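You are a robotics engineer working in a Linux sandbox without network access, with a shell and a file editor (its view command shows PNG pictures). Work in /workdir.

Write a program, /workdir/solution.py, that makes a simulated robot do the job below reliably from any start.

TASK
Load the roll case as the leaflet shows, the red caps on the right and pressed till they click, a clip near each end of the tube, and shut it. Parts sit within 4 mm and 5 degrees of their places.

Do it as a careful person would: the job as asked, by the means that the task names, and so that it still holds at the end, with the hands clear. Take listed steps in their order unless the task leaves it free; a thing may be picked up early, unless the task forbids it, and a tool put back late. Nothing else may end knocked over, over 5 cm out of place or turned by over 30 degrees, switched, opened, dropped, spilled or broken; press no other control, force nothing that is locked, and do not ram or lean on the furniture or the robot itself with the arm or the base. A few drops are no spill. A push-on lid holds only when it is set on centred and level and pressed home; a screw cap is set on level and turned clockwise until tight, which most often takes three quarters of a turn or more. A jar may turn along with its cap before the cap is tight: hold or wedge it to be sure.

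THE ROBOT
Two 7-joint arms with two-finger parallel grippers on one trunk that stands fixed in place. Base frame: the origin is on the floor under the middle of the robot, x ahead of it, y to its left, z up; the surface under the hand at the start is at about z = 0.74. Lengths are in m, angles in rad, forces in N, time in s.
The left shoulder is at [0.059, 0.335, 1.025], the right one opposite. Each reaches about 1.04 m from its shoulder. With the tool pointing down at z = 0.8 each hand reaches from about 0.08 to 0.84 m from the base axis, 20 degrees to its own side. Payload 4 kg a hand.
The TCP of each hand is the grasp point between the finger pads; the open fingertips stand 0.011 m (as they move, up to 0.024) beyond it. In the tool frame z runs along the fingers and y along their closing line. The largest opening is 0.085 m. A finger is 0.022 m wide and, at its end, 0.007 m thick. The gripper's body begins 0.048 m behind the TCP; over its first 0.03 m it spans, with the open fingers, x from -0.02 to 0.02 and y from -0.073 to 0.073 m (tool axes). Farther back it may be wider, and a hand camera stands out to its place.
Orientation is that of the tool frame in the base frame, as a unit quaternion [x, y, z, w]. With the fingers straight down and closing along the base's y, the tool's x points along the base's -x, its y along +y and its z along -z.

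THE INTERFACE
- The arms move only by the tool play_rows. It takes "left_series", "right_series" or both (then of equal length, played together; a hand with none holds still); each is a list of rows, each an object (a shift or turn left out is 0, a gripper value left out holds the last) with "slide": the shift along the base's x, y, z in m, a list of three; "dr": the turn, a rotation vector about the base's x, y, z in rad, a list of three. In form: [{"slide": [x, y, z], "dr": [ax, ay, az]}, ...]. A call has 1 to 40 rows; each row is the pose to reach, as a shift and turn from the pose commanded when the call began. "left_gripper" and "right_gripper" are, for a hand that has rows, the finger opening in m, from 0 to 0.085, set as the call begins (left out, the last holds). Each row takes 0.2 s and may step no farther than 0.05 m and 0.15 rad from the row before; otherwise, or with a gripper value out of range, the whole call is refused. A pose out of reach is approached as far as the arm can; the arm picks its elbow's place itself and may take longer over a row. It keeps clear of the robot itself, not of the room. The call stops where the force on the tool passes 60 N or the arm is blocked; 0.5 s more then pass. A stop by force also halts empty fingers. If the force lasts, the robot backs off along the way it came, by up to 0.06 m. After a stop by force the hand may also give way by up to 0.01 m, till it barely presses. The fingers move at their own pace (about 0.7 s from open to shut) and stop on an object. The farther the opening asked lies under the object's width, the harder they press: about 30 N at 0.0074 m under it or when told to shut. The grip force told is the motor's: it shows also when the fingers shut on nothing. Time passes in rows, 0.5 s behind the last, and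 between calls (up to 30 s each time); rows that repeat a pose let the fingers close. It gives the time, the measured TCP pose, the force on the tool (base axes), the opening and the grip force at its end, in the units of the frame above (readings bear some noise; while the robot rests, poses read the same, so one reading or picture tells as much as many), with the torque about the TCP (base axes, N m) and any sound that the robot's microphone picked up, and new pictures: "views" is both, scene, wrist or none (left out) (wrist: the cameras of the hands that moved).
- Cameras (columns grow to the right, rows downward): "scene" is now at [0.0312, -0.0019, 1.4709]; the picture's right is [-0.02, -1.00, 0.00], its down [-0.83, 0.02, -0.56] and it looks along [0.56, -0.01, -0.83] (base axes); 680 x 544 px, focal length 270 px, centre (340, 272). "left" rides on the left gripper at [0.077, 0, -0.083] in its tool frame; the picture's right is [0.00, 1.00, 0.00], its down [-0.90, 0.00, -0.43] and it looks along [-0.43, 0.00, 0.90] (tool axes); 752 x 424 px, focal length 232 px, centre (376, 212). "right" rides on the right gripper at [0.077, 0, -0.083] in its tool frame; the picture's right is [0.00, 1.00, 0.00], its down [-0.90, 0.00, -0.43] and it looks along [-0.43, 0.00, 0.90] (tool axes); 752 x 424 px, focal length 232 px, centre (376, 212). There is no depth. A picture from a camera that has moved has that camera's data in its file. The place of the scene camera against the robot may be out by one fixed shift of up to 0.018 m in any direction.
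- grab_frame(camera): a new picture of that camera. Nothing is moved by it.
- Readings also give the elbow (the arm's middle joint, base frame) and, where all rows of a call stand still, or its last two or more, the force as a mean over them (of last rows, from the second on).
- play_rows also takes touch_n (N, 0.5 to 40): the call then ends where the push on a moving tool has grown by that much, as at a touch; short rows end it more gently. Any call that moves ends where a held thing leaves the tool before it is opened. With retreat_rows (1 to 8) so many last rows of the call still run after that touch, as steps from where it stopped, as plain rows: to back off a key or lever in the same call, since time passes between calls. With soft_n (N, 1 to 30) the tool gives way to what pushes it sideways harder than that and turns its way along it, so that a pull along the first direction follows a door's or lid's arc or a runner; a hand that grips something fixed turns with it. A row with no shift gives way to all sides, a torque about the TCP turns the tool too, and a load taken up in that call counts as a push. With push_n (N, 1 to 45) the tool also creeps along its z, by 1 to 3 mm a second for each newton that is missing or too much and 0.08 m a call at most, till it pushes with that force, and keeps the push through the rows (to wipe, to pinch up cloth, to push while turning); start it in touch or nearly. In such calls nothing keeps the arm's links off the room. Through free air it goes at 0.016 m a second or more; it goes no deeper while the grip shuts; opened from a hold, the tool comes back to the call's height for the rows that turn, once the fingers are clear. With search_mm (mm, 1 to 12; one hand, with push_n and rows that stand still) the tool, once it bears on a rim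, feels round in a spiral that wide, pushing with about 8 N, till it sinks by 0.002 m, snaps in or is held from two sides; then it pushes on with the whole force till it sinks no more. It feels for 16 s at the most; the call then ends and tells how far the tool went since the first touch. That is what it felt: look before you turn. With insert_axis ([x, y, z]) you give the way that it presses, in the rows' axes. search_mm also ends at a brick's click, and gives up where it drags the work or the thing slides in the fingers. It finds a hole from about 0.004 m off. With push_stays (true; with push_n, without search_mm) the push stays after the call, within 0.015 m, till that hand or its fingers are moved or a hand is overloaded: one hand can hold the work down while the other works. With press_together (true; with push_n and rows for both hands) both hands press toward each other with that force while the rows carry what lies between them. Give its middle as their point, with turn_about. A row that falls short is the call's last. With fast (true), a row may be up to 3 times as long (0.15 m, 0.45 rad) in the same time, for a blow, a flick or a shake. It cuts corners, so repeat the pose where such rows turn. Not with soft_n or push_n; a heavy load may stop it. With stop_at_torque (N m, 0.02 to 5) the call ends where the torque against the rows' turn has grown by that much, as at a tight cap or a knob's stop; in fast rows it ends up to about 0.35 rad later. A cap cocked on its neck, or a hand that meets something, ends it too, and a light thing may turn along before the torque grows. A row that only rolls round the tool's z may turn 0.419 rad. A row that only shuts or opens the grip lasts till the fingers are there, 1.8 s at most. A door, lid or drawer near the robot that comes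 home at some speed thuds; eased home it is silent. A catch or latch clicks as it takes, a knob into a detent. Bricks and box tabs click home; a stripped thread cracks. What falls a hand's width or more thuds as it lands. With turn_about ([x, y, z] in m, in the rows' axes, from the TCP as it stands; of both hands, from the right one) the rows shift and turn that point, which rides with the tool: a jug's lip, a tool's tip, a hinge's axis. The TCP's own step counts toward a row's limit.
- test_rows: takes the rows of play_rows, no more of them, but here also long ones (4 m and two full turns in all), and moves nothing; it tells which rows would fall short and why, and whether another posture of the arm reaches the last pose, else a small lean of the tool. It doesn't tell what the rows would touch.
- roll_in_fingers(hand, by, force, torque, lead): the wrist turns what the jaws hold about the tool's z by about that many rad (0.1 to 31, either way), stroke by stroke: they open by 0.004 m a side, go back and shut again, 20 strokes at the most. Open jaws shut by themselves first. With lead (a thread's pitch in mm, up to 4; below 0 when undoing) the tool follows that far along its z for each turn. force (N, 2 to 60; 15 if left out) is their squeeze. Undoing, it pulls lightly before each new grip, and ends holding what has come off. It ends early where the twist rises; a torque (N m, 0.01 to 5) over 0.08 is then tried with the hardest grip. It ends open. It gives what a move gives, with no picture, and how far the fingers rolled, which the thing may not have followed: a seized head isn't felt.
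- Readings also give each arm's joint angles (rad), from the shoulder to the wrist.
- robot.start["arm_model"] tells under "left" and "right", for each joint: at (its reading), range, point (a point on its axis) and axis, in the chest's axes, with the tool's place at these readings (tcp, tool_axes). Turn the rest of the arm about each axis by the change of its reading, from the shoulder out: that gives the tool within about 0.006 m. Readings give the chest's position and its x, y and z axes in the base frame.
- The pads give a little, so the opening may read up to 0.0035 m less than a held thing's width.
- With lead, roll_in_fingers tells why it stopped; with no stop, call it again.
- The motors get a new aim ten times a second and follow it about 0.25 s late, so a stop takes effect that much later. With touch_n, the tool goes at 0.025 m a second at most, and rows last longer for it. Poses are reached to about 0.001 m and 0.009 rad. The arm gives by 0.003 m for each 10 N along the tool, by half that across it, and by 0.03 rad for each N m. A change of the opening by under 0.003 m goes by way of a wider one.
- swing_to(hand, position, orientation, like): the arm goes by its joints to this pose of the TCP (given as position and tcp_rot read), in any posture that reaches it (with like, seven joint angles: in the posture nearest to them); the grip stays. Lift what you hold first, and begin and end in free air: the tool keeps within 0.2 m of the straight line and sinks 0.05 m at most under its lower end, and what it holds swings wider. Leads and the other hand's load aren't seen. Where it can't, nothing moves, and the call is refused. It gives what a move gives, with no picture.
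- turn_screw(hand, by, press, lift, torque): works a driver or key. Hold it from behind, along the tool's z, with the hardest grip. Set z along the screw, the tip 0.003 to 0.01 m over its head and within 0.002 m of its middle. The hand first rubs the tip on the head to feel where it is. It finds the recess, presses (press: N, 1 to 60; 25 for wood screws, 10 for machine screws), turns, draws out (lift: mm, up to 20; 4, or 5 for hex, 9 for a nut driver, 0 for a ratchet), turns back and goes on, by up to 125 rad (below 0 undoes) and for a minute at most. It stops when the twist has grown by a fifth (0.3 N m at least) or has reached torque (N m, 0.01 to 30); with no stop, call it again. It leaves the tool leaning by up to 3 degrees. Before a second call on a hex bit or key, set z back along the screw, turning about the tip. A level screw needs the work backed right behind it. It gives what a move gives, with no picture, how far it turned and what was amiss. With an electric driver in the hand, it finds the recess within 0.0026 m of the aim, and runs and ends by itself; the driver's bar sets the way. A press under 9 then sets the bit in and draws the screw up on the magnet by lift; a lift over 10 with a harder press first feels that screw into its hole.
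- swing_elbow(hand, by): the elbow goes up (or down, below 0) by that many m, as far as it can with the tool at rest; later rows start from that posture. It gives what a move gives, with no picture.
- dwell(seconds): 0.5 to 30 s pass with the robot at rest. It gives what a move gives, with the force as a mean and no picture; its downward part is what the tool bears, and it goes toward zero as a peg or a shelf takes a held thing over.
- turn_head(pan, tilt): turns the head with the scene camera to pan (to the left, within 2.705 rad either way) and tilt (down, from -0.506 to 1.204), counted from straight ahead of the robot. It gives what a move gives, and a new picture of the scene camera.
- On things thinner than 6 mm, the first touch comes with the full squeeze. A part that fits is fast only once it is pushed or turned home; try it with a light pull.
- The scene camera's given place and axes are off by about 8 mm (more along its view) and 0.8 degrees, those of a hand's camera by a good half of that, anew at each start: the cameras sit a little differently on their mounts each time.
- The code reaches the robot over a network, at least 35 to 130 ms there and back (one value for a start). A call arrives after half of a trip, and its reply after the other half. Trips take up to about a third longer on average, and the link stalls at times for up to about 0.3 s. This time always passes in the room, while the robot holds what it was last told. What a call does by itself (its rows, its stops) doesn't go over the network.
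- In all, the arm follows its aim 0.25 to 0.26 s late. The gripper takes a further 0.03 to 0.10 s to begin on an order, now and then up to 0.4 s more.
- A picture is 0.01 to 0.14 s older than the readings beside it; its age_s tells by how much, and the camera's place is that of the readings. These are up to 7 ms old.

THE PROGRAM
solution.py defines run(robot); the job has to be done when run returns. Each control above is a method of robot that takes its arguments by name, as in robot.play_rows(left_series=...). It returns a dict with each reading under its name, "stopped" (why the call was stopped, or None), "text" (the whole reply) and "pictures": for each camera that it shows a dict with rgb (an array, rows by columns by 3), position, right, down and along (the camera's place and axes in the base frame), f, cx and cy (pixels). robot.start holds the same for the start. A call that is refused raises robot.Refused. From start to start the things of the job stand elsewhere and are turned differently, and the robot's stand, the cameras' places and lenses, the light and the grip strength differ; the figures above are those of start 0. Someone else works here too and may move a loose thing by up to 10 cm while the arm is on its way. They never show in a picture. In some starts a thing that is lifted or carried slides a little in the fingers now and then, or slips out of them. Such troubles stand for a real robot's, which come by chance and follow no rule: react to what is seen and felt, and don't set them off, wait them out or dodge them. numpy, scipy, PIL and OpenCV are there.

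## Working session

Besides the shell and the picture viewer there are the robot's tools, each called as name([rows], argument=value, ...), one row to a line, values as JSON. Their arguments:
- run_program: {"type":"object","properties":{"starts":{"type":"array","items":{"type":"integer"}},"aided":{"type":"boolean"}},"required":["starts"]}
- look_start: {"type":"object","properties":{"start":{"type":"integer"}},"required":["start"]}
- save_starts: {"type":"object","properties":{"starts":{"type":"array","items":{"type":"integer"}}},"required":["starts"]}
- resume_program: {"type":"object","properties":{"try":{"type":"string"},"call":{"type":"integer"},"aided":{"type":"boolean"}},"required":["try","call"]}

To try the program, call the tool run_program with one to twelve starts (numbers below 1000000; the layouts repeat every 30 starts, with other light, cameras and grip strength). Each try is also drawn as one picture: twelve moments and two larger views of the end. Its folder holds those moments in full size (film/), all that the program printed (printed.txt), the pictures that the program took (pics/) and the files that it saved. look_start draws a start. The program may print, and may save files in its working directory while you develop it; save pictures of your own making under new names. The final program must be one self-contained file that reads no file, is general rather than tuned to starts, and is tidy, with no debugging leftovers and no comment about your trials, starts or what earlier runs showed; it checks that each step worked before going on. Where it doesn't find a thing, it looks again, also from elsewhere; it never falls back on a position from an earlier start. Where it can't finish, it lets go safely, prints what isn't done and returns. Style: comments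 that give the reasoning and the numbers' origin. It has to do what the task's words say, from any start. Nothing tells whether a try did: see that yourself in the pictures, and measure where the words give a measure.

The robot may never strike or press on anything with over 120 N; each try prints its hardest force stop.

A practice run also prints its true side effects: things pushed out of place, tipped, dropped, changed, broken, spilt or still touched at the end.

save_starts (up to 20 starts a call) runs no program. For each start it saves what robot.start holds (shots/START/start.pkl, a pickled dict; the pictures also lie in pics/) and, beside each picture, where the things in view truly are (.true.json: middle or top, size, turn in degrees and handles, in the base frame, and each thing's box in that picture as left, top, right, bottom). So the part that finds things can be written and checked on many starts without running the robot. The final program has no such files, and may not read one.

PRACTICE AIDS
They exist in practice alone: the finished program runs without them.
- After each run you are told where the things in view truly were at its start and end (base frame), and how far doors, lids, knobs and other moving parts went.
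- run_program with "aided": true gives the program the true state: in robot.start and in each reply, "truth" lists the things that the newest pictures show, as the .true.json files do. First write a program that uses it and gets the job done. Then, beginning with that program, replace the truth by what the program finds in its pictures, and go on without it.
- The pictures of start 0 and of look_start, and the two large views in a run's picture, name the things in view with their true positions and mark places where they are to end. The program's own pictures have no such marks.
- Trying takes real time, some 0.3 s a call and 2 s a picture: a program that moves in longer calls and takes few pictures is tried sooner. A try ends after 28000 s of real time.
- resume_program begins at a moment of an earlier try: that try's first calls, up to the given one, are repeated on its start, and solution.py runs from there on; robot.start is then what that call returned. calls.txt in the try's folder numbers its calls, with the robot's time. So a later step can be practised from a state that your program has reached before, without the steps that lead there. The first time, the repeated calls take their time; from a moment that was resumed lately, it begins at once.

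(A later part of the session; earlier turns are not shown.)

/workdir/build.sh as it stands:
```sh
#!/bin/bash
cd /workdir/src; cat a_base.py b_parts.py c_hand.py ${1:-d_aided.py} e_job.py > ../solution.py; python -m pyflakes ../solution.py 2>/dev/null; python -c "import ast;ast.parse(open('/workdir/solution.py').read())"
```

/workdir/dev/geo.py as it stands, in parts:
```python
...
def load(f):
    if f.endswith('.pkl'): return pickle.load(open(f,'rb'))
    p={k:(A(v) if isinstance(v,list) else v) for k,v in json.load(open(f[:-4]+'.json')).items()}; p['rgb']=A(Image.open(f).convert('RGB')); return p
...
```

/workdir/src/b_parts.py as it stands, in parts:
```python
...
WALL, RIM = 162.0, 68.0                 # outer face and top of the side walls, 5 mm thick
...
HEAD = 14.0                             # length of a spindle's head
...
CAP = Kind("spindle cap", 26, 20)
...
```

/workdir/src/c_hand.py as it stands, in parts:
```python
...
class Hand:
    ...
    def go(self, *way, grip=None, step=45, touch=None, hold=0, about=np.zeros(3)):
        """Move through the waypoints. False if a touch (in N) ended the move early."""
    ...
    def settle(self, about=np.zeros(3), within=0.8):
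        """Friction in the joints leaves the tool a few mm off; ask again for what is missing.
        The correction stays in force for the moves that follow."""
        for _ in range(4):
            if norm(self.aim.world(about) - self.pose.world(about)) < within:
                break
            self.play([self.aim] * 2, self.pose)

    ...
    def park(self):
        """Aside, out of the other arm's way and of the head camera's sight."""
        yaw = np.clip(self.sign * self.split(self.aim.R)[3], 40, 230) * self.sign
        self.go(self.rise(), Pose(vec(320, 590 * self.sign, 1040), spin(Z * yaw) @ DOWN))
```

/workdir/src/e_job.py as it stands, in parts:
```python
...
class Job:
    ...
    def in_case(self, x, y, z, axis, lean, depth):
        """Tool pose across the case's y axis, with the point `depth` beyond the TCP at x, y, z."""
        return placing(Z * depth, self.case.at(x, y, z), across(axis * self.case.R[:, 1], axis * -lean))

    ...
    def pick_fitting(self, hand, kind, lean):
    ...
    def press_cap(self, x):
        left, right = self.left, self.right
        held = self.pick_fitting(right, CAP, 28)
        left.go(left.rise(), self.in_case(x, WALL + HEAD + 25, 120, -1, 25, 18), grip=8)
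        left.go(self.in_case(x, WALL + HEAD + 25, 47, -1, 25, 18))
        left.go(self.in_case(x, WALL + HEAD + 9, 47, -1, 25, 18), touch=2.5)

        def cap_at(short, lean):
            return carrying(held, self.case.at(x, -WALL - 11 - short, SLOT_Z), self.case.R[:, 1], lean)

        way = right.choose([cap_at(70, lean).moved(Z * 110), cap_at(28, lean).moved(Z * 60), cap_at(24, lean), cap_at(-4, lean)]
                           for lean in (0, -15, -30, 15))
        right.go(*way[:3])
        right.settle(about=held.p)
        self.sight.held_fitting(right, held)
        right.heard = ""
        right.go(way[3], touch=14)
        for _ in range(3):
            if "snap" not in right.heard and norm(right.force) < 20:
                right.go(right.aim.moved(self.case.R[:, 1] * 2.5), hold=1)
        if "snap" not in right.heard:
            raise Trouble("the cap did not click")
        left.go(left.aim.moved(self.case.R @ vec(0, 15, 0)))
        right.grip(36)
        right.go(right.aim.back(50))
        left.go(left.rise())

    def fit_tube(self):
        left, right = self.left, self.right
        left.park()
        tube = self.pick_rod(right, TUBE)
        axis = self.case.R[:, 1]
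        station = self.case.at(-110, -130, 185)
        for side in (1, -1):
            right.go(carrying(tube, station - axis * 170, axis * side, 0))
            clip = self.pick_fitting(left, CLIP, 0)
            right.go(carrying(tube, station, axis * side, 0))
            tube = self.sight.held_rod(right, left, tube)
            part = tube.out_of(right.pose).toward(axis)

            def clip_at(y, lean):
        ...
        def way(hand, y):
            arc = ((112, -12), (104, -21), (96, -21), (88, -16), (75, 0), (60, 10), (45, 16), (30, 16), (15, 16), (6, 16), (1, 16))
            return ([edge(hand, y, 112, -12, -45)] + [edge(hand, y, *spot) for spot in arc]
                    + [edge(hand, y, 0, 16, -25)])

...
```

```bash
cd /workdir; cut -c1-170 runs/019_start0/printed.txt | grep -v "^[lr] " | head -120; cut -c1-170 runs/019_start0/printed.txt | tail -75 | head -45
```

```text
case [582. -36. 740.] 2.0
ROD parchment roll [555. 367. 763.]
   INHAND parchment roll [-1.1 -0.  11.5] [-0.7  0.  13.6] [1.    0.    0.001]
ROD roll spindle [ 559. -266.  764.]
   INHAND roll spindle [149.6  -0.   15.9] [150.1   0.   16.4] [1.    0.    0.009]
   LAID [78.  -0.7 36. ]
   LAID [80.  -0.8 37. ]
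   AT parchment roll [[80.0, -0.8, 37.0]]
   AT aluminium foil roll []
   AT clear film roll []
   AT roll spindle [[79.0, -1.8, 44.0]]
   AT spindle cap []
   AT guide tube []
   AT guide clip []
ROD aluminium foil roll [585. 230. 762.]
   INHAND aluminium foil roll [ 0.6 -0.  11.6] [ 1.3 -0.  11. ] [ 1.    -0.    -0.002]
ROD roll spindle [ 563. -314.  764.]
   INHAND roll spindle [148.1   0.   17.1] [148.   -0.   17.3] [ 1.    -0.     0.016]
   LAID [22.  -0.8 36. ]
   LAID [20.  -0.7 37. ]
   AT parchment roll [[80.0, -0.8, 37.0]]
   AT aluminium foil roll [[20.0, -0.7, 37.0]]
   AT clear film roll []
   AT roll spindle [[79.0, -1.8, 44.0], [21.0, -1.7, 44.0]]
   AT spindle cap []
   AT guide tube []
   AT guide clip []
ROD clear film roll [570. 298. 762.]
   INHAND clear film roll [ 0.1 -0.  10.6] [0.1 0.  9.8] [1.    0.    0.002]
ROD roll spindle [ 567. -361.  764.]
   INHAND roll spindle [147.4   0.   15.5] [147.1   0.   15.9] [1.    0.    0.006]
   LAID [-36.    0.3  35. ]
   LAID [-36.   -0.7  37. ]
   AT parchment roll [[80.0, -0.8, 37.0]]
   AT aluminium foil roll [[20.0, -0.7, 37.0]]
   AT clear film roll [[-36.0, -0.7, 37.0]]
   AT roll spindle [[79.0, -1.8, 44.0], [21.0, -1.7, 44.0], [-37.1, -1.7, 44.0]]
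   AT spindle cap []
   AT guide tube []
   AT guide clip []
FIT spindle cap [ 344. -142.  750.]
   INHAND spindle cap [ 5.5  0.  20.6] [ 5.5  0.5 19.7]
FIT spindle cap [421. -81. 754.]
   INHAND spindle cap [ 4.7 -0.  20.4] [ 4.4  0.2 20. ]
FIT spindle cap [410.  -9. 754.]
Traceback (most recent call last):
  File "solution.py", line 639, in run
    Job(robot).run()
    ~~~~~~~~~~~~~~^^
  File "solution.py", line 633, in run
    self.press_cap(x)
    ~~~~~~~~~~~~~~^^^
  File "solution.py", line 537, in press_cap
    left.go(left.rise(), self.in_case(x, WALL + HEAD + 25, 120, -1, 25, 18), grip=8)
    ~~~~~~~^^^^^^^^^^^^^^^^^^^^^^^^^^^^^^^^^^^^^^^^^^^^^^^^^^^^^^^^^^^^^^^^^^^^^^^^^
  File "solution.py", line 205, in go
    if not self.play(rows, self.aim, **options):
           ~~~~~~~~~^^^^^^^^^^^^^^^^^^^^^^^^^^^
  File "solution.py", line 193, in play
    raise Trouble(f"the {self.side} hand stopped short: {stop or 'out of reach'}")
<run_path>.Trouble: the left hand stopped short: out of reach
r 378.7 [340. -95. 850.] e[ 0.5 -1.2  0.3] F[0.3, -0.7, 0.2] g85.4 el1.32
r 379.7 [ 342. -123.  797.] e[1.1 0.4 1.4] F[0.2, 0.4, -0.4] g36.7 el1.30
r 380.6 [ 342. -123.  797.] e[-0.1 -0.9 -0.2] F[1.1, 0.0, 0.6] g36.7 el1.30
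r 381.6 [ 342. -123.  797.] e[-0.2  0.4 -0.1] F[0.5, -0.4, -0.6] g36.7 el1.30
r 383.4 [ 344. -137.  771.] e[-1.8 -0.7  0.1] F[-0.3, 0.0, 0.0] g36.7 el1.29
r 384.3 [ 344. -137.  771.] e[-1.8 -0.7  0. ] F[0.3, 0.9, 0.1] g25.7 el1.29 HOLD ndle cap [ 5.6 -0.1 20.5] t0
r 385.2 [ 344. -137.  861.] e[-1.6 -1.6  0. ] F[-0.3, -0.6, 0.7] g25.7 el1.34 HOLD ndle cap [ 6.4 -0.2 20. ] t0
l 386.6 [646. 167. 876.] e[1.3 1.1 2.4] F[-1.0, -0.6, 0.3] g7.4 el1.35
l 387.6 [646. 167. 803.] e[0.1 1.6 3.5] F[1.0, -0.5, 0.7] g7.4 el1.32
l 388.8 [647. 151. 803.] e[0.9 2.  3.3] F[-0.3, 0.6, 1.0] g7.4 el1.32
r 392.6 [ 669. -251.  789.] e[ 0.6 -1.7 -0.7] F[-0.8, 0.3, -0.1] g25.7 el1.01 HOLD ndle cap [ 6.  -0.4 20.1] t90
r 393.5 [ 669. -251.  789.] e[-1.   0.1  0.3] F[-0.1, -0.5, 0.1] g25.7 el1.01 HOLD ndle cap [ 6.1  0.2 20.2] t90
r 394.5 [ 669. -251.  789.] e[-0.2  0.3  1.5] F[0.1, -0.2, -1.1] g25.7 el1.01 HOLD ndle cap [ 5.9 -0.5 20.2] t90
r 395.4 [ 669. -251.  789.] e[ 0.8  0.7 -1.2] F[0.2, -0.5, -0.2] g25.7 el1.01 HOLD ndle cap [ 5.4 -0.6 20. ] t90
r 396.4 [ 669. -251.  789.] e[-0.2 -0.1  0.6] F[-0.2, 0.0, -0.1] g25.7 el1.01 HOLD ndle cap [ 5.5  0.5 19.7] t90
   INHAND spindle cap [ 5.5  0.  20.6] [ 5.5  0.5 19.7]
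r 398.2 [ 668. -223.  789.] e[ 0.6 -4.2  0. ] F[0.2, -4.1, -0.6] g25.7 el1.01 HOLD ndle cap [ 5.7  0.5 20.8] t90 heard: snap
l 399.1 [646. 166. 803.] e[0.8 2.  2.4] F[0.8, 0.0, 0.2] g7.4 el1.32
r 400.1 [ 668. -223.  789.] e[ 0.6 -0.8  0.4] F[0.5, -0.7, -0.6] g35.8 el1.01
r 401.2 [ 669. -267.  813.] e[-0.2  0.3 -0.5] F[0.0, 0.9, 0.3] g35.8 el1.03
l 403.1 [646. 166. 930.] e[0.3 0.4 0.6] F[0.6, 0.2, -0.5] g7.4 el1.37
r 404.2 [ 669. -267.  930.] e[ 0.3  1.4 -0.1] F[0.2, -0.4, 0.0] g85.3 el1.10
FIT spindle cap [421. -81. 754.]
r 407.2 [ 441. -131.  864.] e[-1.1  0.   0.4] F[-0.1, 0.3, 0.0] g84.7 el1.34
r 408.3 [441. -51. 864.] e[-0.5 -0.2  0.6] F[0.3, -0.4, 0.2] g84.7 el1.32
r 409.9 [394. -42. 854.] e[-0.2 -0.1  0.9] F[0.3, 0.7, -0.4] g85.2 el1.32
r 411.5 [410. -65. 801.] e[-2.7  1.   0.6] F[-0.4, 0.4, 0.4] g36.6 el1.30
r 412.4 [410. -65. 801.] e[ 1.2 -0.9 -0.4] F[1.0, 0.2, 0.2] g36.6 el1.30
r 413.4 [410. -65. 801.] e[ 0.2  0.3 -0.1] F[-0.9, 0.1, -0.8] g36.6 el1.30
r 415.1 [418. -77. 775.] e[ 0.6  0.5 -0.5] F[-0.8, 0.6, 1.1] g36.6 el1.28
r 416.1 [418. -77. 775.] e[ 0.5  0.5 -0.5] F[0.0, -0.3, 0.2] g25.9 el1.28 HOLD ndle cap [ 4.2  0.1 20.7] t0
r 417.0 [418. -77. 865.] e[-0.1 -1.3 -0.2] F[-1.5, -0.1, -0.6] g25.9 el1.34 HOLD ndle cap [ 4.9  0.3 20.6] t0
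l 418.2 [588. 165. 876.] e[-0.9  1.8  2.2] F[0.4, -0.5, 0.0] g7.4 el1.38
l 419.1 [588. 165. 803.] e[-0.5  1.7  1.6] F[0.7, 0.1, 1.3] g7.4 el1.35
l 421.7 [589. 149. 803.] e[-0.8  1.8  1.1] F[-1.1, 0.1, 0.3] g7.4 el1.34 stopped in row 1 (left hand): the force on the tool changed by as much as was asked; the commande
r 426.1 [ 611. -252.  790.] e[-0.4 -0.3 -1.1] F[-0.9, 0.5, -0.6] g25.9 el1.02 HOLD ndle cap [ 4.9 -0.5 20.8] t90
r 427.1 [ 611. -252.  790.] e[ 0.5 -0.4  0.5] F[-0.2, -0.5, 0.5] g25.9 el1.02 HOLD ndle cap [ 3.9 -0.4 20.2] t90
r 428.0 [ 611. -252.  790.] e[-0.1 -0.4  0.2] F[0.4, 0.4, 0.5] g25.9 el1.03 HOLD ndle cap [ 4.4  0.2 20. ] t90
   INHAND spindle cap [ 4.7 -0.  20.4] [ 4.4  0.2 20. ]
r 429.8 [ 610. -224.  790.] e[ 1.4 -4.2 -0. ] F[-1.3, -6.4, 2.0] g25.9 el1.03 HOLD ndle cap [ 4.5 -0.3 19.9] t90 heard: snap
l 431.3 [588. 166. 804.] e[0.5 1.3 1.1] F[-0.4, 0.5, 0.2] g7.4 el1.34
r 432.6 [ 610. -224.  790.] e[ 1.3 -2.7  0.2] F[0.0, 0.8, -0.8] g35.8 el1.03
r 433.6 [ 611. -268.  813.] e[ 0.3 -0.5 -0.7] F[-0.5, -0.1, -0.3] g35.8 el1.04
l 434.9 [588. 166. 930.] e[ 1.7 -1.7  0. ] F[0.5, 0.8, -0.2] g7.4 el1.39
r 436.1 [ 611. -268.  930.] e[-0.5  0.2 -0.3] F[0.4, 0.3, -0.2] g85.1 el1.12
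```

View /workdir/runs/019_start0/film.png

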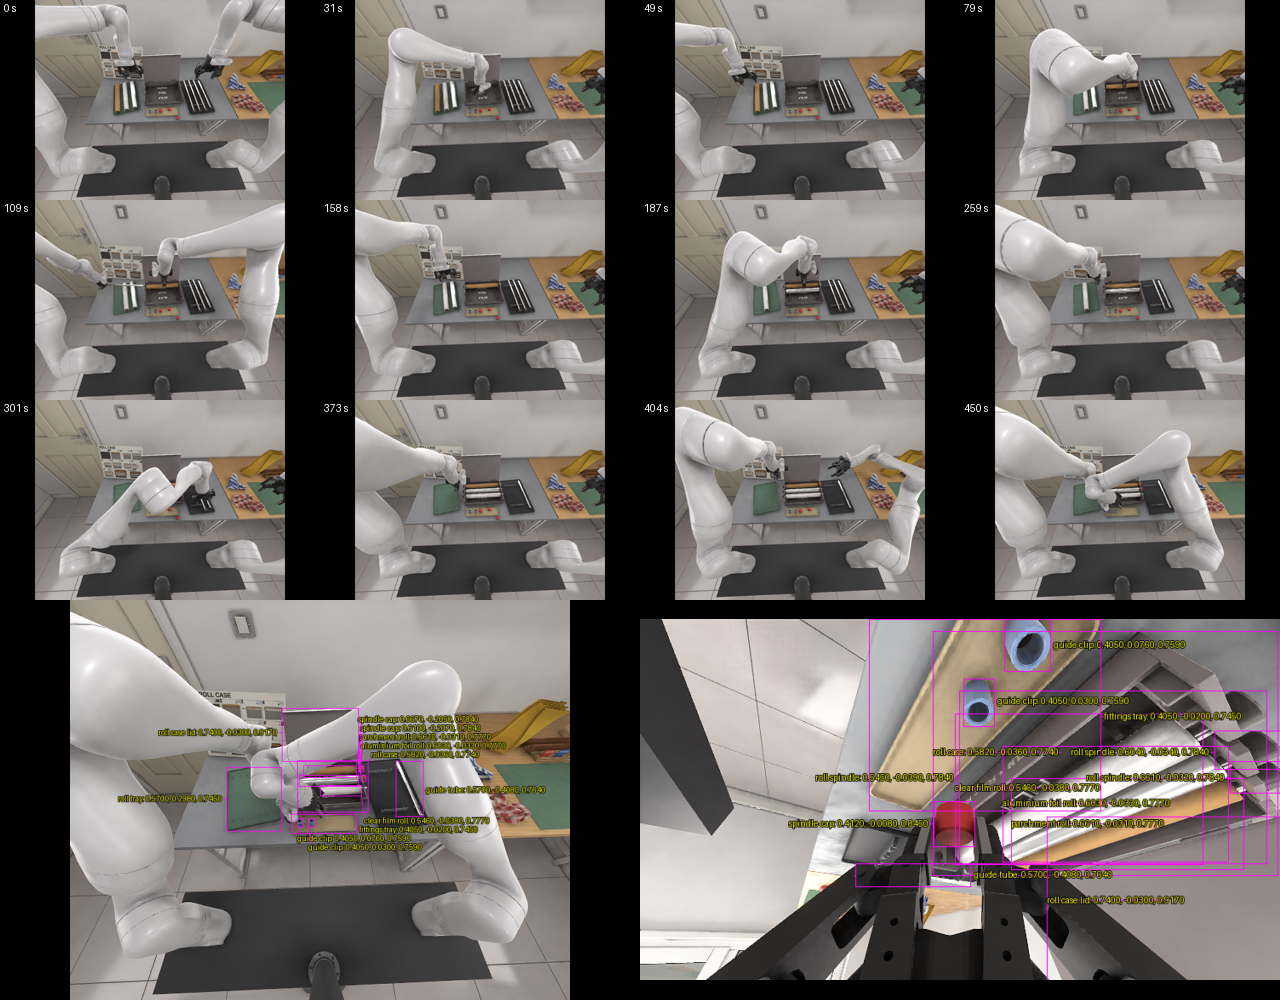

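```bash
cd /workdir; python - <<'E'
s=open('src/e_job.py').read()
old=s[s.index("        held = self.pick_fitting(right, CAP, 28)\n"):s.index("        def cap_at(short, lean):")]
s=s.replace(old,"""        left.park()
        held = self.pick_fitting(right, CAP, 28)

""")
s=s.replace("""        right.go(*way[:3])
        right.settle(about=held.p)
""","""        right.go(*way[:3])
        left.go(self.in_case(x, WALL + HEAD + 25, 190, -1, 25, 18), self.in_case(x, WALL + HEAD + 25, 47, -1, 25, 18), grip=8)
        left.go(self.in_case(x, WALL + HEAD + 9, 47, -1, 25, 18), touch=2.5)
        right.settle(about=held.p)
""")
open('src/e_job.py','w').write(s)
E
./build.sh
```

```text
(no output)
```

run_program(starts=[0,1,2,3], aided=true)

```text
start 0: the program crashed; ended at 529 s after 400 calls; force stops 0; side effects: wd guide is still touched; picture: runs/020_start0/film.png
truly, at the start (base frame, m): roll case middle [0.582, -0.036, 0.774], turned -88.0 degrees; clear film roll middle [0.57, 0.298, 0.762], turned -78.0 degrees; aluminium foil roll middle [0.585, 0.23, 0.762], turned -78.0 degrees; parchment roll middle [0.555, 0.367, 0.763], turned -78.0 degrees; roll spindle middle [0.559, -0.266, 0.764], turned -86.0 degrees; roll spindle middle [0.563, -0.314, 0.764], turned -86.0 degrees; roll spindle middle [0.567, -0.362, 0.764], turned -86.0 degrees; guide tube middle [0.571, -0.41, 0.764], turned -86.0 degrees; guide clip middle [0.405, 0.076, 0.759], turned -90.0 degrees; guide clip middle [0.405, 0.03, 0.759], turned -90.0 degrees; spindle cap middle [0.41, -0.009, 0.754], turned -163.0 degrees; spindle cap middle [0.421, -0.081, 0.754], turned 11.0 degrees; spindle cap middle [0.344, -0.142, 0.75], turned 175.0 degrees; roll case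 lid middle [0.74, -0.03, 0.917], turned to 112.0 degrees (shut 0.0, open 112.0); roll tray middle [0.57, 0.298, 0.745], turned -78.0 degrees; spindle tray middle [0.565, -0.337, 0.752], turned -86.0 degrees
truly, at the end (base frame, m): roll case middle [0.582, -0.036, 0.774], turned -88.0 degrees; clear film roll middle [0.546, -0.033, 0.777], turned 2.0 degrees; aluminium foil roll middle [0.603, -0.031, 0.777], turned 2.0 degrees; parchment roll middle [0.662, -0.031, 0.777], turned 2.0 degrees; roll spindle middle [0.661, -0.032, 0.784], turned -178.0 degrees; roll spindle middle [0.603, -0.035, 0.784], turned -178.0 degrees; roll spindle middle [0.545, -0.037, 0.784], turned -178.0 degrees; guide tube middle [0.484, -0.341, 0.925], turned 2.0 degrees; guide clip middle [0.487, -0.455, 0.924], turned -149.0 degrees; guide clip middle [0.406, 0.03, 0.759], turned -89.0 degrees; spindle cap middle [0.551, -0.21, 0.784], turned -178.0 degrees; spindle cap middle [0.61, -0.207, 0.784], turned 2.0 degrees; spindle cap middle [0.668, -0.205, 0.784], turned -178.0 degrees; fittings tray middle [0.407, -0.02, 0.745], turned -89.0 degrees; spindle tray middle [0.565, -0.336, 0.752], turned -86.0 degrees; roll case lid middle [0.74, -0.03, 0.917], turned to 112.0 degrees (shut 0.0, open 112.0)
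truly, parts that move: roll case lid turns from 0 (shut) to 112 (open) degrees: 112 at the start, 112 to 112 on the way, 112 at the end
[-0.6, -0.3, 1.3] g20.1 el1.12 HOLD ide clip [-1.  -0.  19.6] t91
l 510.3 [470.  23. 927.] e[ 0.2 -0.1  0.3] F[-0.9, 1.2, -0.5] g20.1 el1.12 HOLD ide clip [-1.1 -0.4 19.3] t90
   INHAND guide clip [-1.5 -0.  20.6] [-1.1 -0.4 19.3]
l 511.8 [470.   6. 927.] e[0.8 0.3 0.5] F[0.5, -0.4, -1.0] g20.1 el1.08 HOLD ide clip [-1.3 -0.2 19.7] t90
l 513.1 [472. -40. 927.] e[ 1.3 -1.5  0.2] F[0.0, -0.3, -0.4] g20.1 el1.03 HOLD ide clip [-1.1  0.1 18.9] t90
l 514.1 [472. -40. 927.] e[-0.3  0.5 -0.2] F[0.5, 0.9, 0.4] g20.1 el1.02 HOLD ide clip [-1.7 -0.2 19.9] t90
l 515.0 [472. -40. 927.] e[-0.3  0.5 -0.2] F[-0.7, -0.3, 0.0] g35.0 el1.02
l 516.0 [469.  50. 927.] e[-1.4  0.8  0.6] F[-0.5, 0.5, -0.5] g35.0 el1.07
r 520.5 [ 482. -316.  940.] e[ 1.  -1.9  0.7] F[-0.1, 0.3, 0.1] g13.6 el1.41 HOLD ide tube [ 0.7 -0.1 15.2] t90
r 521.7 [ 482. -338.  939.] e[ 1.2 -1.8  1.6] F[0.6, -0.5, -1.0] g13.6 el1.41 HOLD ide tube [ 0.9 -0.3 15.1] t90
l 522.9 [469.  50. 930.] e[-1.1  1.   0.8] F[-0.3, 0.0, -0.5] g84.7 el1.07
FIT guide clip [406.  30. 759.]
l 527.0 [426.  80. 869.] e[0.5 2.3 0.5] F[0.4, 0.1, 0.4] g84.7 el1.34
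l 528.7 [426.   0. 869.] e[ 1.3 34.1  1.9] F[-1.1, -0.4, 0.6] g84.7 el1.21 left hand out of reach, approached as far as the arm can: row 2 (row 2: joint 1 at its end (1 is at the shoulder); short by 0.032 m and 0.0 rad)
Traceback (most recent call last):
  File "solution.py", line 639, in run
    Job(robot).run()
    ~~~~~~~~~~~~~~^^
  File "solution.py", line 634, in run
    self.fit_tube()
    ~~~~~~~~~~~~~^^
  File "solution.py", line 569, in fit_tube
    clip = self.pick_fitting(left, CLIP, 0)
  File "solution.py", line 525, in pick_fitting
    part, grasps = self.sight.fitting(hand, kind, lean)
                   ~~~~~~~~~~~~~~~~~~^^^^^^^^^^^^^^^^^^
  File "solution.py", line 367, in fitting
    hand.go(Pose(part.p + vec(20, dy * hand.sign, 110), R)); self.snap(hand.side, 'fit')
    ~~~~~~~^^^^^^^^^^^^^^^^^^^^^^^^^^^^^^^^^^^^^^^^^^^^^^^^
  File "solution.py", line 205, in go
    if not self.play(rows, self.aim, **options):
           ~~~~~~~~~^^^^^^^^^^^^^^^^^^^^^^^^^^^
  File "solution.py", line 193, in play
    raise Trouble(f"the {self.side} hand stopped short: {stop or 'out of reach'}")
<run_path>.Trouble: the left hand stopped short: out of reach

start 1: the program crashed; ended at 557 s after 390 calls; force stops 0; side effects: wd guide is still touched; picture: runs/020_start1/film.png
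truly, at the start (base frame, m): roll case middle [0.57, -0.062, 0.774], turned -103.0 degrees; clear film roll middle [0.462, 0.254, 0.762], turned -89.0 degrees; aluminium foil roll middle [0.463, 0.184, 0.762], turned -89.0 degrees; parchment roll middle [0.461, 0.324, 0.763], turned -89.0 degrees; roll spindle middle [0.53, -0.317, 0.764], turned -83.0 degrees; roll spindle middle [0.537, -0.365, 0.764], turned -83.0 degrees; roll spindle middle [0.543, -0.413, 0.764], turned -83.0 degrees; guide tube middle [0.549, -0.46, 0.764], turned -83.0 degrees; guide clip middle [0.312, 0.098, 0.755], turned 152.0 degrees; guide clip middle [0.34, 0.011, 0.759], turned 59.0 degrees; spindle cap middle [0.356, -0.072, 0.754], turned 88.0 degrees; spindle cap middle [0.355, -0.12, 0.754], turned 88.0 degrees; spindle cap middle [0.383, -0.227, 0.75], turned -70.0 degrees; spindle tray middle [0.54, -0.388, 0.752], turned -83.0 degrees; roll tray middle [0.462, 0.254, 0.745], turned -89.0 degrees; roll case lid middle [0.724, -0.097, 0.917], turned to 112.0 degrees (shut 0.0, open 112.0)
truly, at the end (base frame, m): roll case middle [0.57, -0.062, 0.774], turned -103.0 degrees; clear film roll middle [0.535, -0.05, 0.777], turned -13.0 degrees; aluminium foil roll middle [0.591, -0.064, 0.776], turned -13.0 degrees; parchment roll middle [0.648, -0.076, 0.776], turned -13.0 degrees; roll spindle middle [0.647, -0.079, 0.784], turned 167.0 degrees; roll spindle middle [0.534, -0.053, 0.784], turned 167.0 degrees; guide tube middle [0.395, -0.329, 0.925], turned -13.0 degrees; guide clip middle [0.37, -0.439, 0.923], turned -12.0 degrees; guide clip middle [0.34, 0.011, 0.759], turned 59.0 degrees; spindle cap middle [0.494, -0.221, 0.784], turned -13.0 degrees; spindle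 cap middle [0.552, -0.234, 0.784], turned -13.0 degrees; spindle cap middle [0.608, -0.247, 0.784], turned 167.0 degrees; fittings tray middle [0.356, -0.072, 0.745], turned -92.0 degrees; spindle tray middle [0.539, -0.384, 0.752], turned -84.0 degrees; roll tray middle [0.462, 0.254, 0.745], turned -89.0 degrees; roll case lid middle [0.724, -0.097, 0.917], turned to 112.0 degrees (shut 0.0, open 112.0)
truly, parts that move: roll case lid turns from 0 (shut) to 112 (open) degrees: 112 at the start, 112 to 112 on the way, 112 at the end
0.7, -0.3] g21.8 el1.44 HOLD ide clip [-0.5  0.3 19.7] t35
l 536.0 [476.  26. 925.] e[ 0.6 -0.1  0.3] F[-0.3, 0.6, 0.3] g21.8 el0.97 HOLD ide clip [-1.2 -0.  20. ] t90
l 537.0 [476.  26. 925.] e[-0.2 -0.  -0.4] F[0.2, -0.1, 0.6] g21.8 el0.97 HOLD ide clip [-1.5  0.2 19.1] t90
   INHAND guide clip [-0.8 -0.  19.7] [-1.5 -0.  20.1]
l 538.6 [472.   9. 925.] e[ 0.1 -0.1 -0.1] F[1.0, -0.7, 0.4] g21.8 el0.96 HOLD ide clip [-0.8 -0.3 19.3] t90
l 540.0 [462. -36. 925.] e[ 0.3 -0.6 -0.2] F[-1.0, -0.6, 0.5] g21.8 el0.96 HOLD ide clip [-0.7  0.6 19.2] t90
l 540.9 [462. -36. 925.] e[ 0.3 -0.4 -0.2] F[0.1, -0.3, 1.1] g34.2 el0.96
l 542.7 [482.  52. 925.] e[-1.  -2.2  0.2] F[-0.1, -0.4, -0.7] g34.2 el0.97
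r 548.0 [ 400. -308.  940.] e[ 0.4  0.2 -1.1] F[0.4, 0.2, -0.3] g13.6 el1.44 HOLD ide tube [ 0.5 -0.1 15.2] t91
r 549.2 [ 395. -329.  940.] e[ 0.   0.5 -0. ] F[0.8, 0.6, -1.4] g13.6 el1.44 HOLD ide tube [ 0.3  0.4 15.4] t90
l 550.5 [482.  52. 930.] e[-1.  -2.1  0.2] F[-0.7, -0.1, 0.2] g85.1 el0.98
FIT guide clip [340.  11. 759.]
l 555.0 [360.  61. 869.] e[-0.8 -0.2 -0.4] F[-0.1, -0.3, -0.6] g85.1 el1.32
l 556.5 [360. -19. 869.] e[ 0.8 63.4  0.6] F[0.2, -0.6, -0.5] g85.1 el1.22 left hand out of reach, approached as far as the arm can: row 1 (row 1: joint 1 at its end (1 is at the shoulder); short by 0.024 m and 0.0 rad)
Traceback (most recent call last):
  File "solution.py", line 639, in run
    Job(robot).run()
    ~~~~~~~~~~~~~~^^
  File "solution.py", line 634, in run
    self.fit_tube()
    ~~~~~~~~~~~~~^^
  File "solution.py", line 569, in fit_tube
    clip = self.pick_fitting(left, CLIP, 0)
  File "solution.py", line 525, in pick_fitting
    part, grasps = self.sight.fitting(hand, kind, lean)
                   ~~~~~~~~~~~~~~~~~~^^^^^^^^^^^^^^^^^^
  File "solution.py", line 367, in fitting
    hand.go(Pose(part.p + vec(20, dy * hand.sign, 110), R)); self.snap(hand.side, 'fit')
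    ~~~~~~~^^^^^^^^^^^^^^^^^^^^^^^^^^^^^^^^^^^^^^^^^^^^^^^^
  File "solution.py", line 205, in go
    if not self.play(rows, self.aim, **options):
           ~~~~~~~~~^^^^^^^^^^^^^^^^^^^^^^^^^^^
  File "solution.py", line 193, in play
    raise Trouble(f"the {self.side} hand stopped short: {stop or 'out of reach'}")
<run_path>.Trouble: the left hand stopped short: out of reach

start 2: the program crashed; ended at 146 s after 98 calls; force stops 0; side effects: wd foil is still touched; wd paper is still touched; picture: runs/020_start2/film.png
truly, at the start (base frame, m): roll case middle [0.443, 0.05, 0.774], turned -92.0 degrees; clear film roll middle [0.417, 0.353, 0.762], turned -91.0 degrees; aluminium foil roll middle [0.416, 0.283, 0.762], turned -91.0 degrees; parchment roll middle [0.418, 0.423, 0.763], turned -91.0 degrees; roll spindle middle [0.443, -0.208, 0.764], turned -86.0 degrees; roll spindle middle [0.446, -0.256, 0.764], turned -86.0 degrees; roll spindle middle [0.449, -0.304, 0.764], turned -86.0 degrees; guide tube middle [0.452, -0.352, 0.764], turned -86.0 degrees; guide clip middle [0.255, 0.126, 0.759], turned -90.0 degrees; guide clip middle [0.255, 0.08, 0.759], turned -90.0 degrees; spindle cap middle [0.274, 0.033, 0.754], turned 47.0 degrees; spindle cap middle [0.238, -0.057, 0.754], turned -148.0 degrees; spindle cap middle [0.217, -0.144, 0.75], turned -145.0 degrees; roll case lid middle [0.602, 0.045, 0.917], turned to 112.0 degrees (shut 0.0, open 112.0); spindle tray middle [0.448, -0.28, 0.752], turned -86.0 degrees; roll tray middle [0.417, 0.353, 0.745], turned -91.0 degrees
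truly, at the end (base frame, m): roll case middle [0.443, 0.05, 0.774], turned -92.0 degrees; clear film roll middle [0.417, 0.353, 0.762], turned -91.0 degrees; aluminium foil roll middle [0.416, 0.282, 0.762], turned -91.0 degrees; parchment roll middle [0.523, 0.046, 0.794], turned -2.0 degrees; roll spindle middle [0.523, 0.077, 0.787], turned 178.0 degrees; roll spindle middle [0.446, -0.256, 0.764], turned -86.0 degrees; roll spindle middle [0.449, -0.304, 0.764], turned -86.0 degrees; guide tube middle [0.452, -0.352, 0.764], turned -86.0 degrees; guide clip middle [0.255, 0.126, 0.759], turned -90.0 degrees; guide clip middle [0.255, 0.08, 0.759], turned -90.0 degrees; spindle cap middle [0.274, 0.033, 0.754], turned 47.0 degrees; spindle cap middle [0.238, -0.057, 0.754], turned -148.0 degrees; spindle cap middle [0.217, -0.144, 0.75], turned -145.0 degrees; roll tray middle [0.417, 0.353, 0.745], turned -91.0 degrees; roll case lid middle [0.602, 0.045, 0.917], turned to 112.0 degrees (shut 0.0, open 112.0); roll case leaflet middle [0.73, 0.4, 0.873], turned -100.0 degrees
truly, parts that move: roll case lid turns from 0 (shut) to 112 (open) degrees: 112 at the start, 112 to 112 on the way, 112 at the end
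D  spindle [147.8  -0.6  15.1] t90
l 104.8 [450. 224. 899.] e[ 1.   0.1 -0.1] F[-0.4, -1.0, -0.1] g11.3 el1.41 HOLD  spindle [147.4   0.2  15.4] t90
l 105.6 [461. 265. 899.] e[ 1.5 -1.2 -1. ] F[-0.3, -0.3, -1.7] g11.3 el1.41 HOLD  spindle [147.5  -0.9  15.7] t90
r 110.9 [358. -83. 885.] e[0.9 0.3 0.5] F[0.0, 0.7, 0.4] g85.5 el1.42
   INHAND roll spindle [147.1  -0.   15.3] [147.8   0.   15.5] [1.    0.    0.003]
r 113.7 [ 358. -233.  945.] e[1.9 0.9 0.8] F[0.5, -0.5, -0.1] g85.5 el1.44
l 116.4 [533. 542. 846.] e[ 0.9 -0.6 -0.6] F[0.1, 0.0, -0.2] g11.3 el1.38 HOLD  spindle [147.2   0.6  15.6] t96
r 118.5 [442.  50. 948.] e[ 2.2  1.3 -0.7] F[0.1, 1.2, -0.3] g85.5 el1.37
   LAID [80.   0.8 36. ]
r 120.5 [444.  15. 835.] e[2.  1.3 0.1] F[0.0, 0.0, 0.3] g46.4 el1.31
r 122.3 [484.  14. 804.] e[0.8 1.7 1. ] F[-0.6, 0.1, 0.2] g46.4 el1.28
r 123.3 [484.  14. 804.] e[-0.  -0.6 -0.3] F[-0.3, -0.4, -0.2] g46.4 el1.28
r 125.1 [507.  13. 786.] e[ 0.6 -0.7 -1.9] F[-0.1, 0.0, -0.4] g46.4 el1.27
r 126.3 [507.  13. 786.] e[ 1.6 -0.6  0.4] F[0.2, 1.1, 3.1] g38.1 el1.27 HOLD ent roll [36.4 -0.2 16.5] t90
r 127.4 [508.  11. 805.] e[ 0.  -0.4 -1. ] F[-0.8, -0.7, -1.1] g38.1 el1.28 HOLD ent roll [35.7 -0.1 17.3] t90
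r 128.4 [508.  11. 805.] e[ 0.3 -0.2 -0.4] F[0.3, 0.7, -0.8] g38.1 el1.28 HOLD ent roll [35.4 -0.  16.9] t90
l 141.6 [522. 229. 811.] e[ 0.5 -0.8 -0.9] F[0.5, -0.6, -0.9] g11.3 el1.38 HOLD  spindle [1.475e+02 1.000e-01 1.530e+01] t92
l 142.7 [522. 229. 811.] e[ 0.5 -0.6 -0.9] F[0.6, 0.6, 0.0] g28.6 el1.38
l 143.5 [503. 229. 852.] e[-0.8  0.6 -0.5] F[-0.2, -0.1, 0.0] g28.6 el1.40
l 144.7 [523. 285. 805.] e[0.1 0.1 1.4] F[-0.3, -0.5, 2.0] g8.3 el1.38
l 146.4 [521. 237. 805.] e[ 0.5 31.   1.2] F[-0.8, -0.5, 2.7] g8.3 el1.38 stopped in row 1 (left hand): the force on the tool changed by as much as was asked; the commanded pose now lies on the row's line, as far along as th
Traceback (most recent call last):
  File "solution.py", line 639, in run
    Job(robot).run()
    ~~~~~~~~~~~~~~^^
  File "solution.py", line 631, in run
    self.thread_spindle(kind, x)
    ~~~~~~~~~~~~~~~~~~~^^^^^^^^^
  File "solution.py", line 514, in thread_spindle
    raise Trouble("the spindle did not pass the right wall")
<run_path>.Trouble: the spindle did not pass the right wall

start 3: the program crashed; ended at 88 s after 72 calls; force stops 0; side effects: wd spindle0 is still touched; picture: runs/020_start3/film.png
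truly, at the start (base frame, m): roll case middle [0.577, -0.114, 0.774], turned -79.0 degrees; clear film roll middle [0.491, 0.2, 0.762], turned -90.0 degrees; aluminium foil roll middle [0.492, 0.13, 0.762], turned -90.0 degrees; parchment roll middle [0.49, 0.27, 0.763], turned -90.0 degrees; roll spindle middle [0.545, -0.37, 0.764], turned -96.0 degrees; roll spindle middle [0.54, -0.417, 0.764], turned -96.0 degrees; roll spindle middle [0.535, -0.465, 0.764], turned -96.0 degrees; guide tube middle [0.53, -0.513, 0.764], turned -96.0 degrees; guide clip middle [0.304, 0.012, 0.755], turned 101.0 degrees; guide clip middle [0.368, -0.062, 0.759], turned -90.0 degrees; spindle cap middle [0.368, -0.112, 0.754], turned 90.0 degrees; spindle cap middle [0.356, -0.201, 0.754], turned 96.0 degrees; spindle cap middle [0.322, -0.28, 0.75], turned -88.0 degrees; spindle tray middle [0.538, -0.441, 0.752], turned -96.0 degrees; roll case lid middle [0.733, -0.084, 0.917], turned to 112.0 degrees (shut 0.0, open 112.0); roll tray middle [0.491, 0.2, 0.745], turned -90.0 degrees
truly, at the end (base frame, m): roll case middle [0.577, -0.114, 0.774], turned -79.0 degrees; clear film roll middle [0.491, 0.2, 0.762], turned -90.0 degrees; aluminium foil roll middle [0.492, 0.13, 0.762], turned -90.0 degrees; parchment roll middle [0.654, -0.1, 0.776], turned 11.0 degrees; roll spindle middle [0.563, -0.355, 0.888], turned -167.0 degrees; roll spindle middle [0.54, -0.417, 0.764], turned -96.0 degrees; roll spindle middle [0.535, -0.465, 0.764], turned -96.0 degrees; guide tube middle [0.53, -0.512, 0.764], turned -96.0 degrees; guide clip middle [0.304, 0.012, 0.755], turned 101.0 degrees; guide clip middle [0.368, -0.062, 0.759], turned -90.0 degrees; spindle cap middle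 [0.368, -0.112, 0.754], turned 90.0 degrees; spindle cap middle [0.356, -0.201, 0.754], turned 96.0 degrees; spindle cap middle [0.322, -0.28, 0.75], turned -88.0 degrees; roll case lid middle [0.733, -0.084, 0.917], turned to 112.0 degrees (shut 0.0, open 112.0); fittings tray middle [0.368, -0.112, 0.745], turned -90.0 degrees; spindle tray middle [0.538, -0.44, 0.752], turned -96.0 degrees
truly, parts that move: roll case lid turns from 0 (shut) to 112 (open) degrees: 112 at the start, 112 to 112 on the way, 112 at the end
[-0.2  0.3 11.6] t90
l 64.7 [ 638. -102.  790.] e[-1.4 -1.8  1.8] F[1.4, 0.0, 1.4] g37.4 el1.22 HOLD ent roll [ 0.7  0.2 11. ] t90
l 65.7 [ 638. -102.  790.] e[-0.7 -1.6  0.8] F[1.0, 0.9, 0.4] g46.7 el1.22
l 66.8 [ 599. -110.  848.] e[ 0.8 -1.3  1.4] F[0.8, 0.2, 0.6] g46.0 el1.26
r 69.0 [ 320. -590. 1040.] e[ 0.1 -0.8  1.7] F[1.3, 0.3, -0.3] g85.2 el1.39
l 70.1 [ 599. -110.  930.] e[-1.   1.6  0.5] F[0.3, -0.1, 0.0] g85.3 el1.30
ROD roll spindle [ 545. -370.  764.]
l 74.0 [ 409. -249.  854.] e[-1.2  0.9 -0.9] F[-0.2, -0.5, -0.2] g85.3 el1.30
l 75.1 [ 403. -304.  878.] e[ 0.1  1.2 -3.8] F[0.1, -0.2, 0.1] g85.3 el1.28
l 76.8 [ 400. -336.  805.] e[-1.5  1.5 -3.9] F[0.4, 0.4, -0.2] g25.2 el1.23
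l 77.8 [ 400. -336.  805.] e[ 0.2 -1.2  1.5] F[-0.7, 0.0, 0.6] g25.2 el1.23
l 78.8 [ 400. -336.  805.] e[-0.1 -0.2 -0.2] F[-0.1, -0.1, 0.3] g25.2 el1.23
l 80.6 [ 398. -348.  778.] e[-0.4  0.4  0.1] F[-0.6, -0.2, 1.0] g25.2 el1.21
l 81.7 [ 398. -348.  778.] e[-0.3  0.5 -0. ] F[0.4, 0.8, -0.2] g11.6 el1.21 HOLD  spindle [148.2  -0.6  15.3] t90
l 83.7 [ 400. -336.  895.] e[-1.7 -1.5 -1.5] F[0.0, 0.1, 0.5] g11.6 el1.26 HOLD  spindle [148.4  -0.2  15. ] t90
l 88.2 [546. 100. 900.] e[ -15.  -310.4    0.6] F[0.7, -1.3, -1.2] g11.6 el1.14 HOLD  spindle [ 1.482e+02 -1.000e-01  1.600e+01] t89 left hand out of reach, approached as far as the arm can: row 13 (row 13: joint 4 at its end (1 is at the shoulder); short by 0.005 m and 0.035 rad)
Traceback (most recent call last):
  File "solution.py", line 639, in run
    Job(robot).run()
    ~~~~~~~~~~~~~~^^
  File "solution.py", line 631, in run
    self.thread_spindle(kind, x)
    ~~~~~~~~~~~~~~~~~~~^^^^^^^^^
  File "solution.py", line 483, in thread_spindle
    held = self.show(self.pick_rod(left, SPINDLE))
  File "solution.py", line 449, in show
    self.left.go(*([front] if held.kind is SPINDLE else []), pose, about=held.p)
    ~~~~~~~~~~~~^^^^^^^^^^^^^^^^^^^^^^^^^^^^^^^^^^^^^^^^^^^^^^^^^^^^^^^^^^^^^^^^
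  File "solution.py", line 205, in go
    if not self.play(rows, self.aim, **options):
           ~~~~~~~~~^^^^^^^^^^^^^^^^^^^^^^^^^^^
  File "solution.py", line 193, in play
    raise Trouble(f"the {self.side} hand stopped short: {stop or 'out of reach'}")
<run_path>.Trouble: the left hand stopped short: out of reach
```

```bash
cd /workdir; python - <<'E'
import pickle,numpy as np
s=pickle.load(open('shots/0/start.pkl','rb'))
print([k for k in s])
for side in ('left','right'):
    m=s['arm_model'][side]
    print(side, type(m))
    print(m)
E
cat dev/kin.py; tail -5 runs/020_start0/calls.txt | cut -c1-300
python - <<'E'
import pickle,numpy as np
for k in range(0,30,3):
    s=pickle.load(open(f'/workdir/shots/{k}/start.pkl','rb'))
    print(k,s['left_joint angles'],s['right_joint angles'],s['chest position'],s['head pan, tilt'])
E
```

```text
['stopped', 'text', 'time_s', 'left_position', 'left_tcp_rot', 'left_ft_force', 'left_moment', 'left_finger_gap', 'left_finger_force', 'left_joint angles', 'left_elbow', 'right_position', 'right_tcp_rot', 'right_ft_force', 'right_moment', 'right_finger_gap', 'right_finger_force', 'right_joint angles', 'right_elbow', 'chest position', 'chest axes', 'head pan, tilt', 'pictures', 'arm_model']
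left <class 'dict'>
{'at': [-0.10681, 0.55851, -0.78418, 1.33378, 0.38746, 1.40255, 2.47889], 'range': [[-3.05433, 3.05433], [-2.19911, 2.19911], [-3.05433, 3.05433], [0.03491, 2.53073], [-3.05433, 3.05433], [-2.04204, 2.04204], [-3.05433, 3.05433]], 'point': [[0.06, 0.33, -0.1284], [0.0594, 0.3353, 0.0], [0.1696, 0.3536, 0.1784], [0.2771, 0.3606, 0.3592], [0.4358, 0.2291, 0.3271], [0.518, 0.1647, 0.3096], [0.518, 0.1641, 0.1421]], 'axis': [[0.0, 0.0, -1.0], [-0.1066, 0.9943, 0.0], [0.5269, 0.0565, 0.8481], [0.5201, 0.7677, -0.3743], [0.7772, -0.6072, -0.1655], [0.6154, 0.7882, -0.0018], [0.0004, -0.0026, -1.0]], 'slides': [False, False, False, False, False, False, False], 'tcp': [0.518, 0.1637, 0.0001], 'tool_axes': [[-1.0, 0.0003, -0.0004], [0.0003, 1.0, -0.0026], [0.0004, -0.0026, -1.0]]}
right <class 'dict'>
{'at': [-0.70023, 0.61139, -1.42244, 1.52071, 0.60476, 1.52629, 2.42112], 'range': [[-3.05433, 3.05433], [-2.19911, 2.19911], [-3.05433, 3.05433], [0.03491, 2.53073], [-3.05433, 3.05433], [-2.04204, 2.04204], [-3.05433, 3.05433]], 'point': [[0.06, -0.33, -0.1284], [0.0565, -0.3341, 0.0], [0.1448, -0.4168, 0.1723], [0.2338, -0.4906, 0.3482], [0.3869, -0.3492, 0.3427], [0.4664, -0.2792, 0.3381], [0.4664, -0.2791, 0.1706]], 'axis': [[0.0, 0.0, 1.0], [0.6444, 0.7647, 0.0], [-0.4389, 0.3698, -0.8189], [-0.5241, 0.6349, 0.5676], [-0.7509, -0.6589, 0.0436], [-0.6596, 0.7516, -0.0004], [-0.0009, -0.0002, 1.0]], 'slides': [False, False, False, False, False, False, False], 'tcp': [0.4665, -0.279, 0.0286], 'tool_axes': [[-1.0, 0.0002, -0.0009], [0.0002, 1.0, 0.0002], [0.0009, 0.0002, -1.0]]}
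import numpy as np,pickle,math
from scipy.spatial.transform import Rotation as Rot
A=np.array
DOWN=np.diag([-1.,1,-1])
def rv(w):
    t=math.sqrt(w[0]**2+w[1]**2+w[2]**2)
    if t<1e-12: return np.eye(3)
    x,y,z=w[0]/t,w[1]/t,w[2]/t;K=A([[0,-z,y],[z,0,-x],[-y,x,0]]);return np.eye(3)+math.sin(t)*K+(1-math.cos(t))*K@K
def rot(ax,deg):
    ax={'x':[1,0,0],'y':[0,1,0],'z':[0,0,1]}[ax] if isinstance(ax,str) else ax
    ax=A(ax,float); return rv(ax/np.linalg.norm(ax)*math.radians(deg))
class Kin:
    def __init__(s,start,h):
        m=start['arm_model'][h]; c=A(start['chest position'])
        s.at=A(m['at']);s.rng=A(m['range']);s.pt=A(m['point'])+c;s.ax=A(m['axis']);s.ax/=np.linalg.norm(s.ax,axis=1)[:,None];s.tcp=A(m['tcp'])+c;s.R=A(m['tool_axes']).T
    def fk(s,q):
        R=np.eye(3);t=np.zeros(3);P=[];X=[]
        for i in range(7):
            p=R@s.pt[i]+t;a=R@s.ax[i];P.append(p);X.append(a)
            Q=rv(a*(q[i]-s.at[i]));R=Q@R;t=Q@(t-p)+p
        return R@s.tcp+t,R@s.R,A(P),A(X)
    def ik(s,p,R,q,it=60):
        q=A(q,float)
        for k in range(it):
            x,Q,P,X=s.fk(q)
            e=np.r_[p-x,0.3*Rot.from_matrix(R@Q.T).as_rotvec()]
            if np.linalg.norm(e)<2e-4: break
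            J=np.r_[np.cross(X,x-P).T,0.3*X.T]
            d=J.T@np.linalg.solve(J@J.T+1e-4*np.eye(6),e)
            q=np.clip(q+d/max(1,abs(d).max()/0.3),s.rng[:,0],s.rng[:,1])
        return q,np.linalg.norm(e)
if __name__=='__main__':
    st=pickle.load(open('shots/0/start.pkl','rb'))
    k=Kin(st,'right')
    for q,p in (([0.086, 0.944, -1.082, 1.176, 0.806, 1.443, 2.093],[0.5486,-0.0365,0.9314]),([-0.192, 1.318, -0.991, 0.541, 0.948, 1.511, 2.887],[0.7604,-0.3325,0.8129]),([-0.737, 0.857, -1.129, 2.089, 1.03, 0.922, 2.142],[0.4206,-0.3319,0.8096])):
        print((k.fk(q)[0]-p)*1000)
    print(np.linalg.norm(np.diff(np.r_[k.pt,[k.tcp]],axis=0),axis=1))
    for h in('left','right'):
        k=Kin(st,h);x,R,P,X=k.fk(np.zeros(7));print(h,x.round(3),R.round(2),X.round(2))
396 522.9 s play_rows
397 523.0 s grab_frame
398 527.0 s play_rows
399 527.0 s grab_frame
400 528.7 s play_rows
0 [-0.106, 0.559, -0.784, 1.333, 0.387, 1.403, 2.478] [-0.7, 0.611, -1.422, 1.52, 0.604, 1.527, 2.421] [-0.0, -0.0001, 1.0249] [-0.023, 0.974]
3 [0.415, 0.412, -0.288, 1.18, 0.113, 1.566, 2.461] [0.653, 0.473, 1.168, 1.573, -0.44, 1.388, -2.585] [-0.0002, 0.0001, 1.0248] [-0.241, 0.988]
6 [0.271, 0.361, -0.398, 1.276, 0.138, 1.532, 2.491] [-0.66, 0.682, -1.147, 1.477, 0.625, 1.382, 2.625] [0.0, 0.0, 1.0248] [-0.143, 0.984]
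9 [0.072, 0.3, -0.538, 1.381, 0.152, 1.501, 2.539] [-0.682, 0.592, -1.395, 1.496, 0.583, 1.536, 2.44] [0.0002, 0.0, 1.0249] [-0.033, 1.051]
12 [-0.164, 0.37, -0.867, 1.501, 0.283, 1.403, 2.424] [-0.438, 0.574, -1.1, 1.508, 0.517, 1.374, 2.443] [0.0001, 0.0001, 1.0248] [0.07, 0.983]
15 [0.48, 0.482, 0.792, 1.518, -0.351, 1.286, -2.787] [-0.141, 0.527, -0.794, 1.312, 0.37, 1.45, 2.513] [0.0001, 0.0001, 1.0247] [0.215, 1.103]
18 [-0.038, 0.223, -0.525, 1.539, 0.113, 1.408, 2.648] [-0.463, 0.559, -1.147, 1.447, 0.508, 1.459, 2.459] [-0.0002, 0.0002, 1.0249] [-0.08, 0.932]
21 [-0.473, 0.389, -0.916, 1.456, 0.307, 1.449, 2.697] [0.101, 0.588, -0.588, 1.244, 0.318, 1.398, 2.478] [0.0, -0.0002, 1.0246] [0.316, 1.183]
24 [-0.042, 0.337, -0.368, 1.396, 0.12, 1.429, 2.817] [-0.145, 0.316, -0.773, 1.515, 0.222, 1.4, 2.501] [-0.0, -0.0002, 1.0248] [-0.045, 0.929]
27 [-0.112, 0.38, -0.482, 1.487, 0.178, 1.318, 2.756] [-0.124, 0.323, -0.775, 1.461, 0.225, 1.449, 2.489] [-0.0002, -0.0001, 1.0248] [0.119, 1.04]
```

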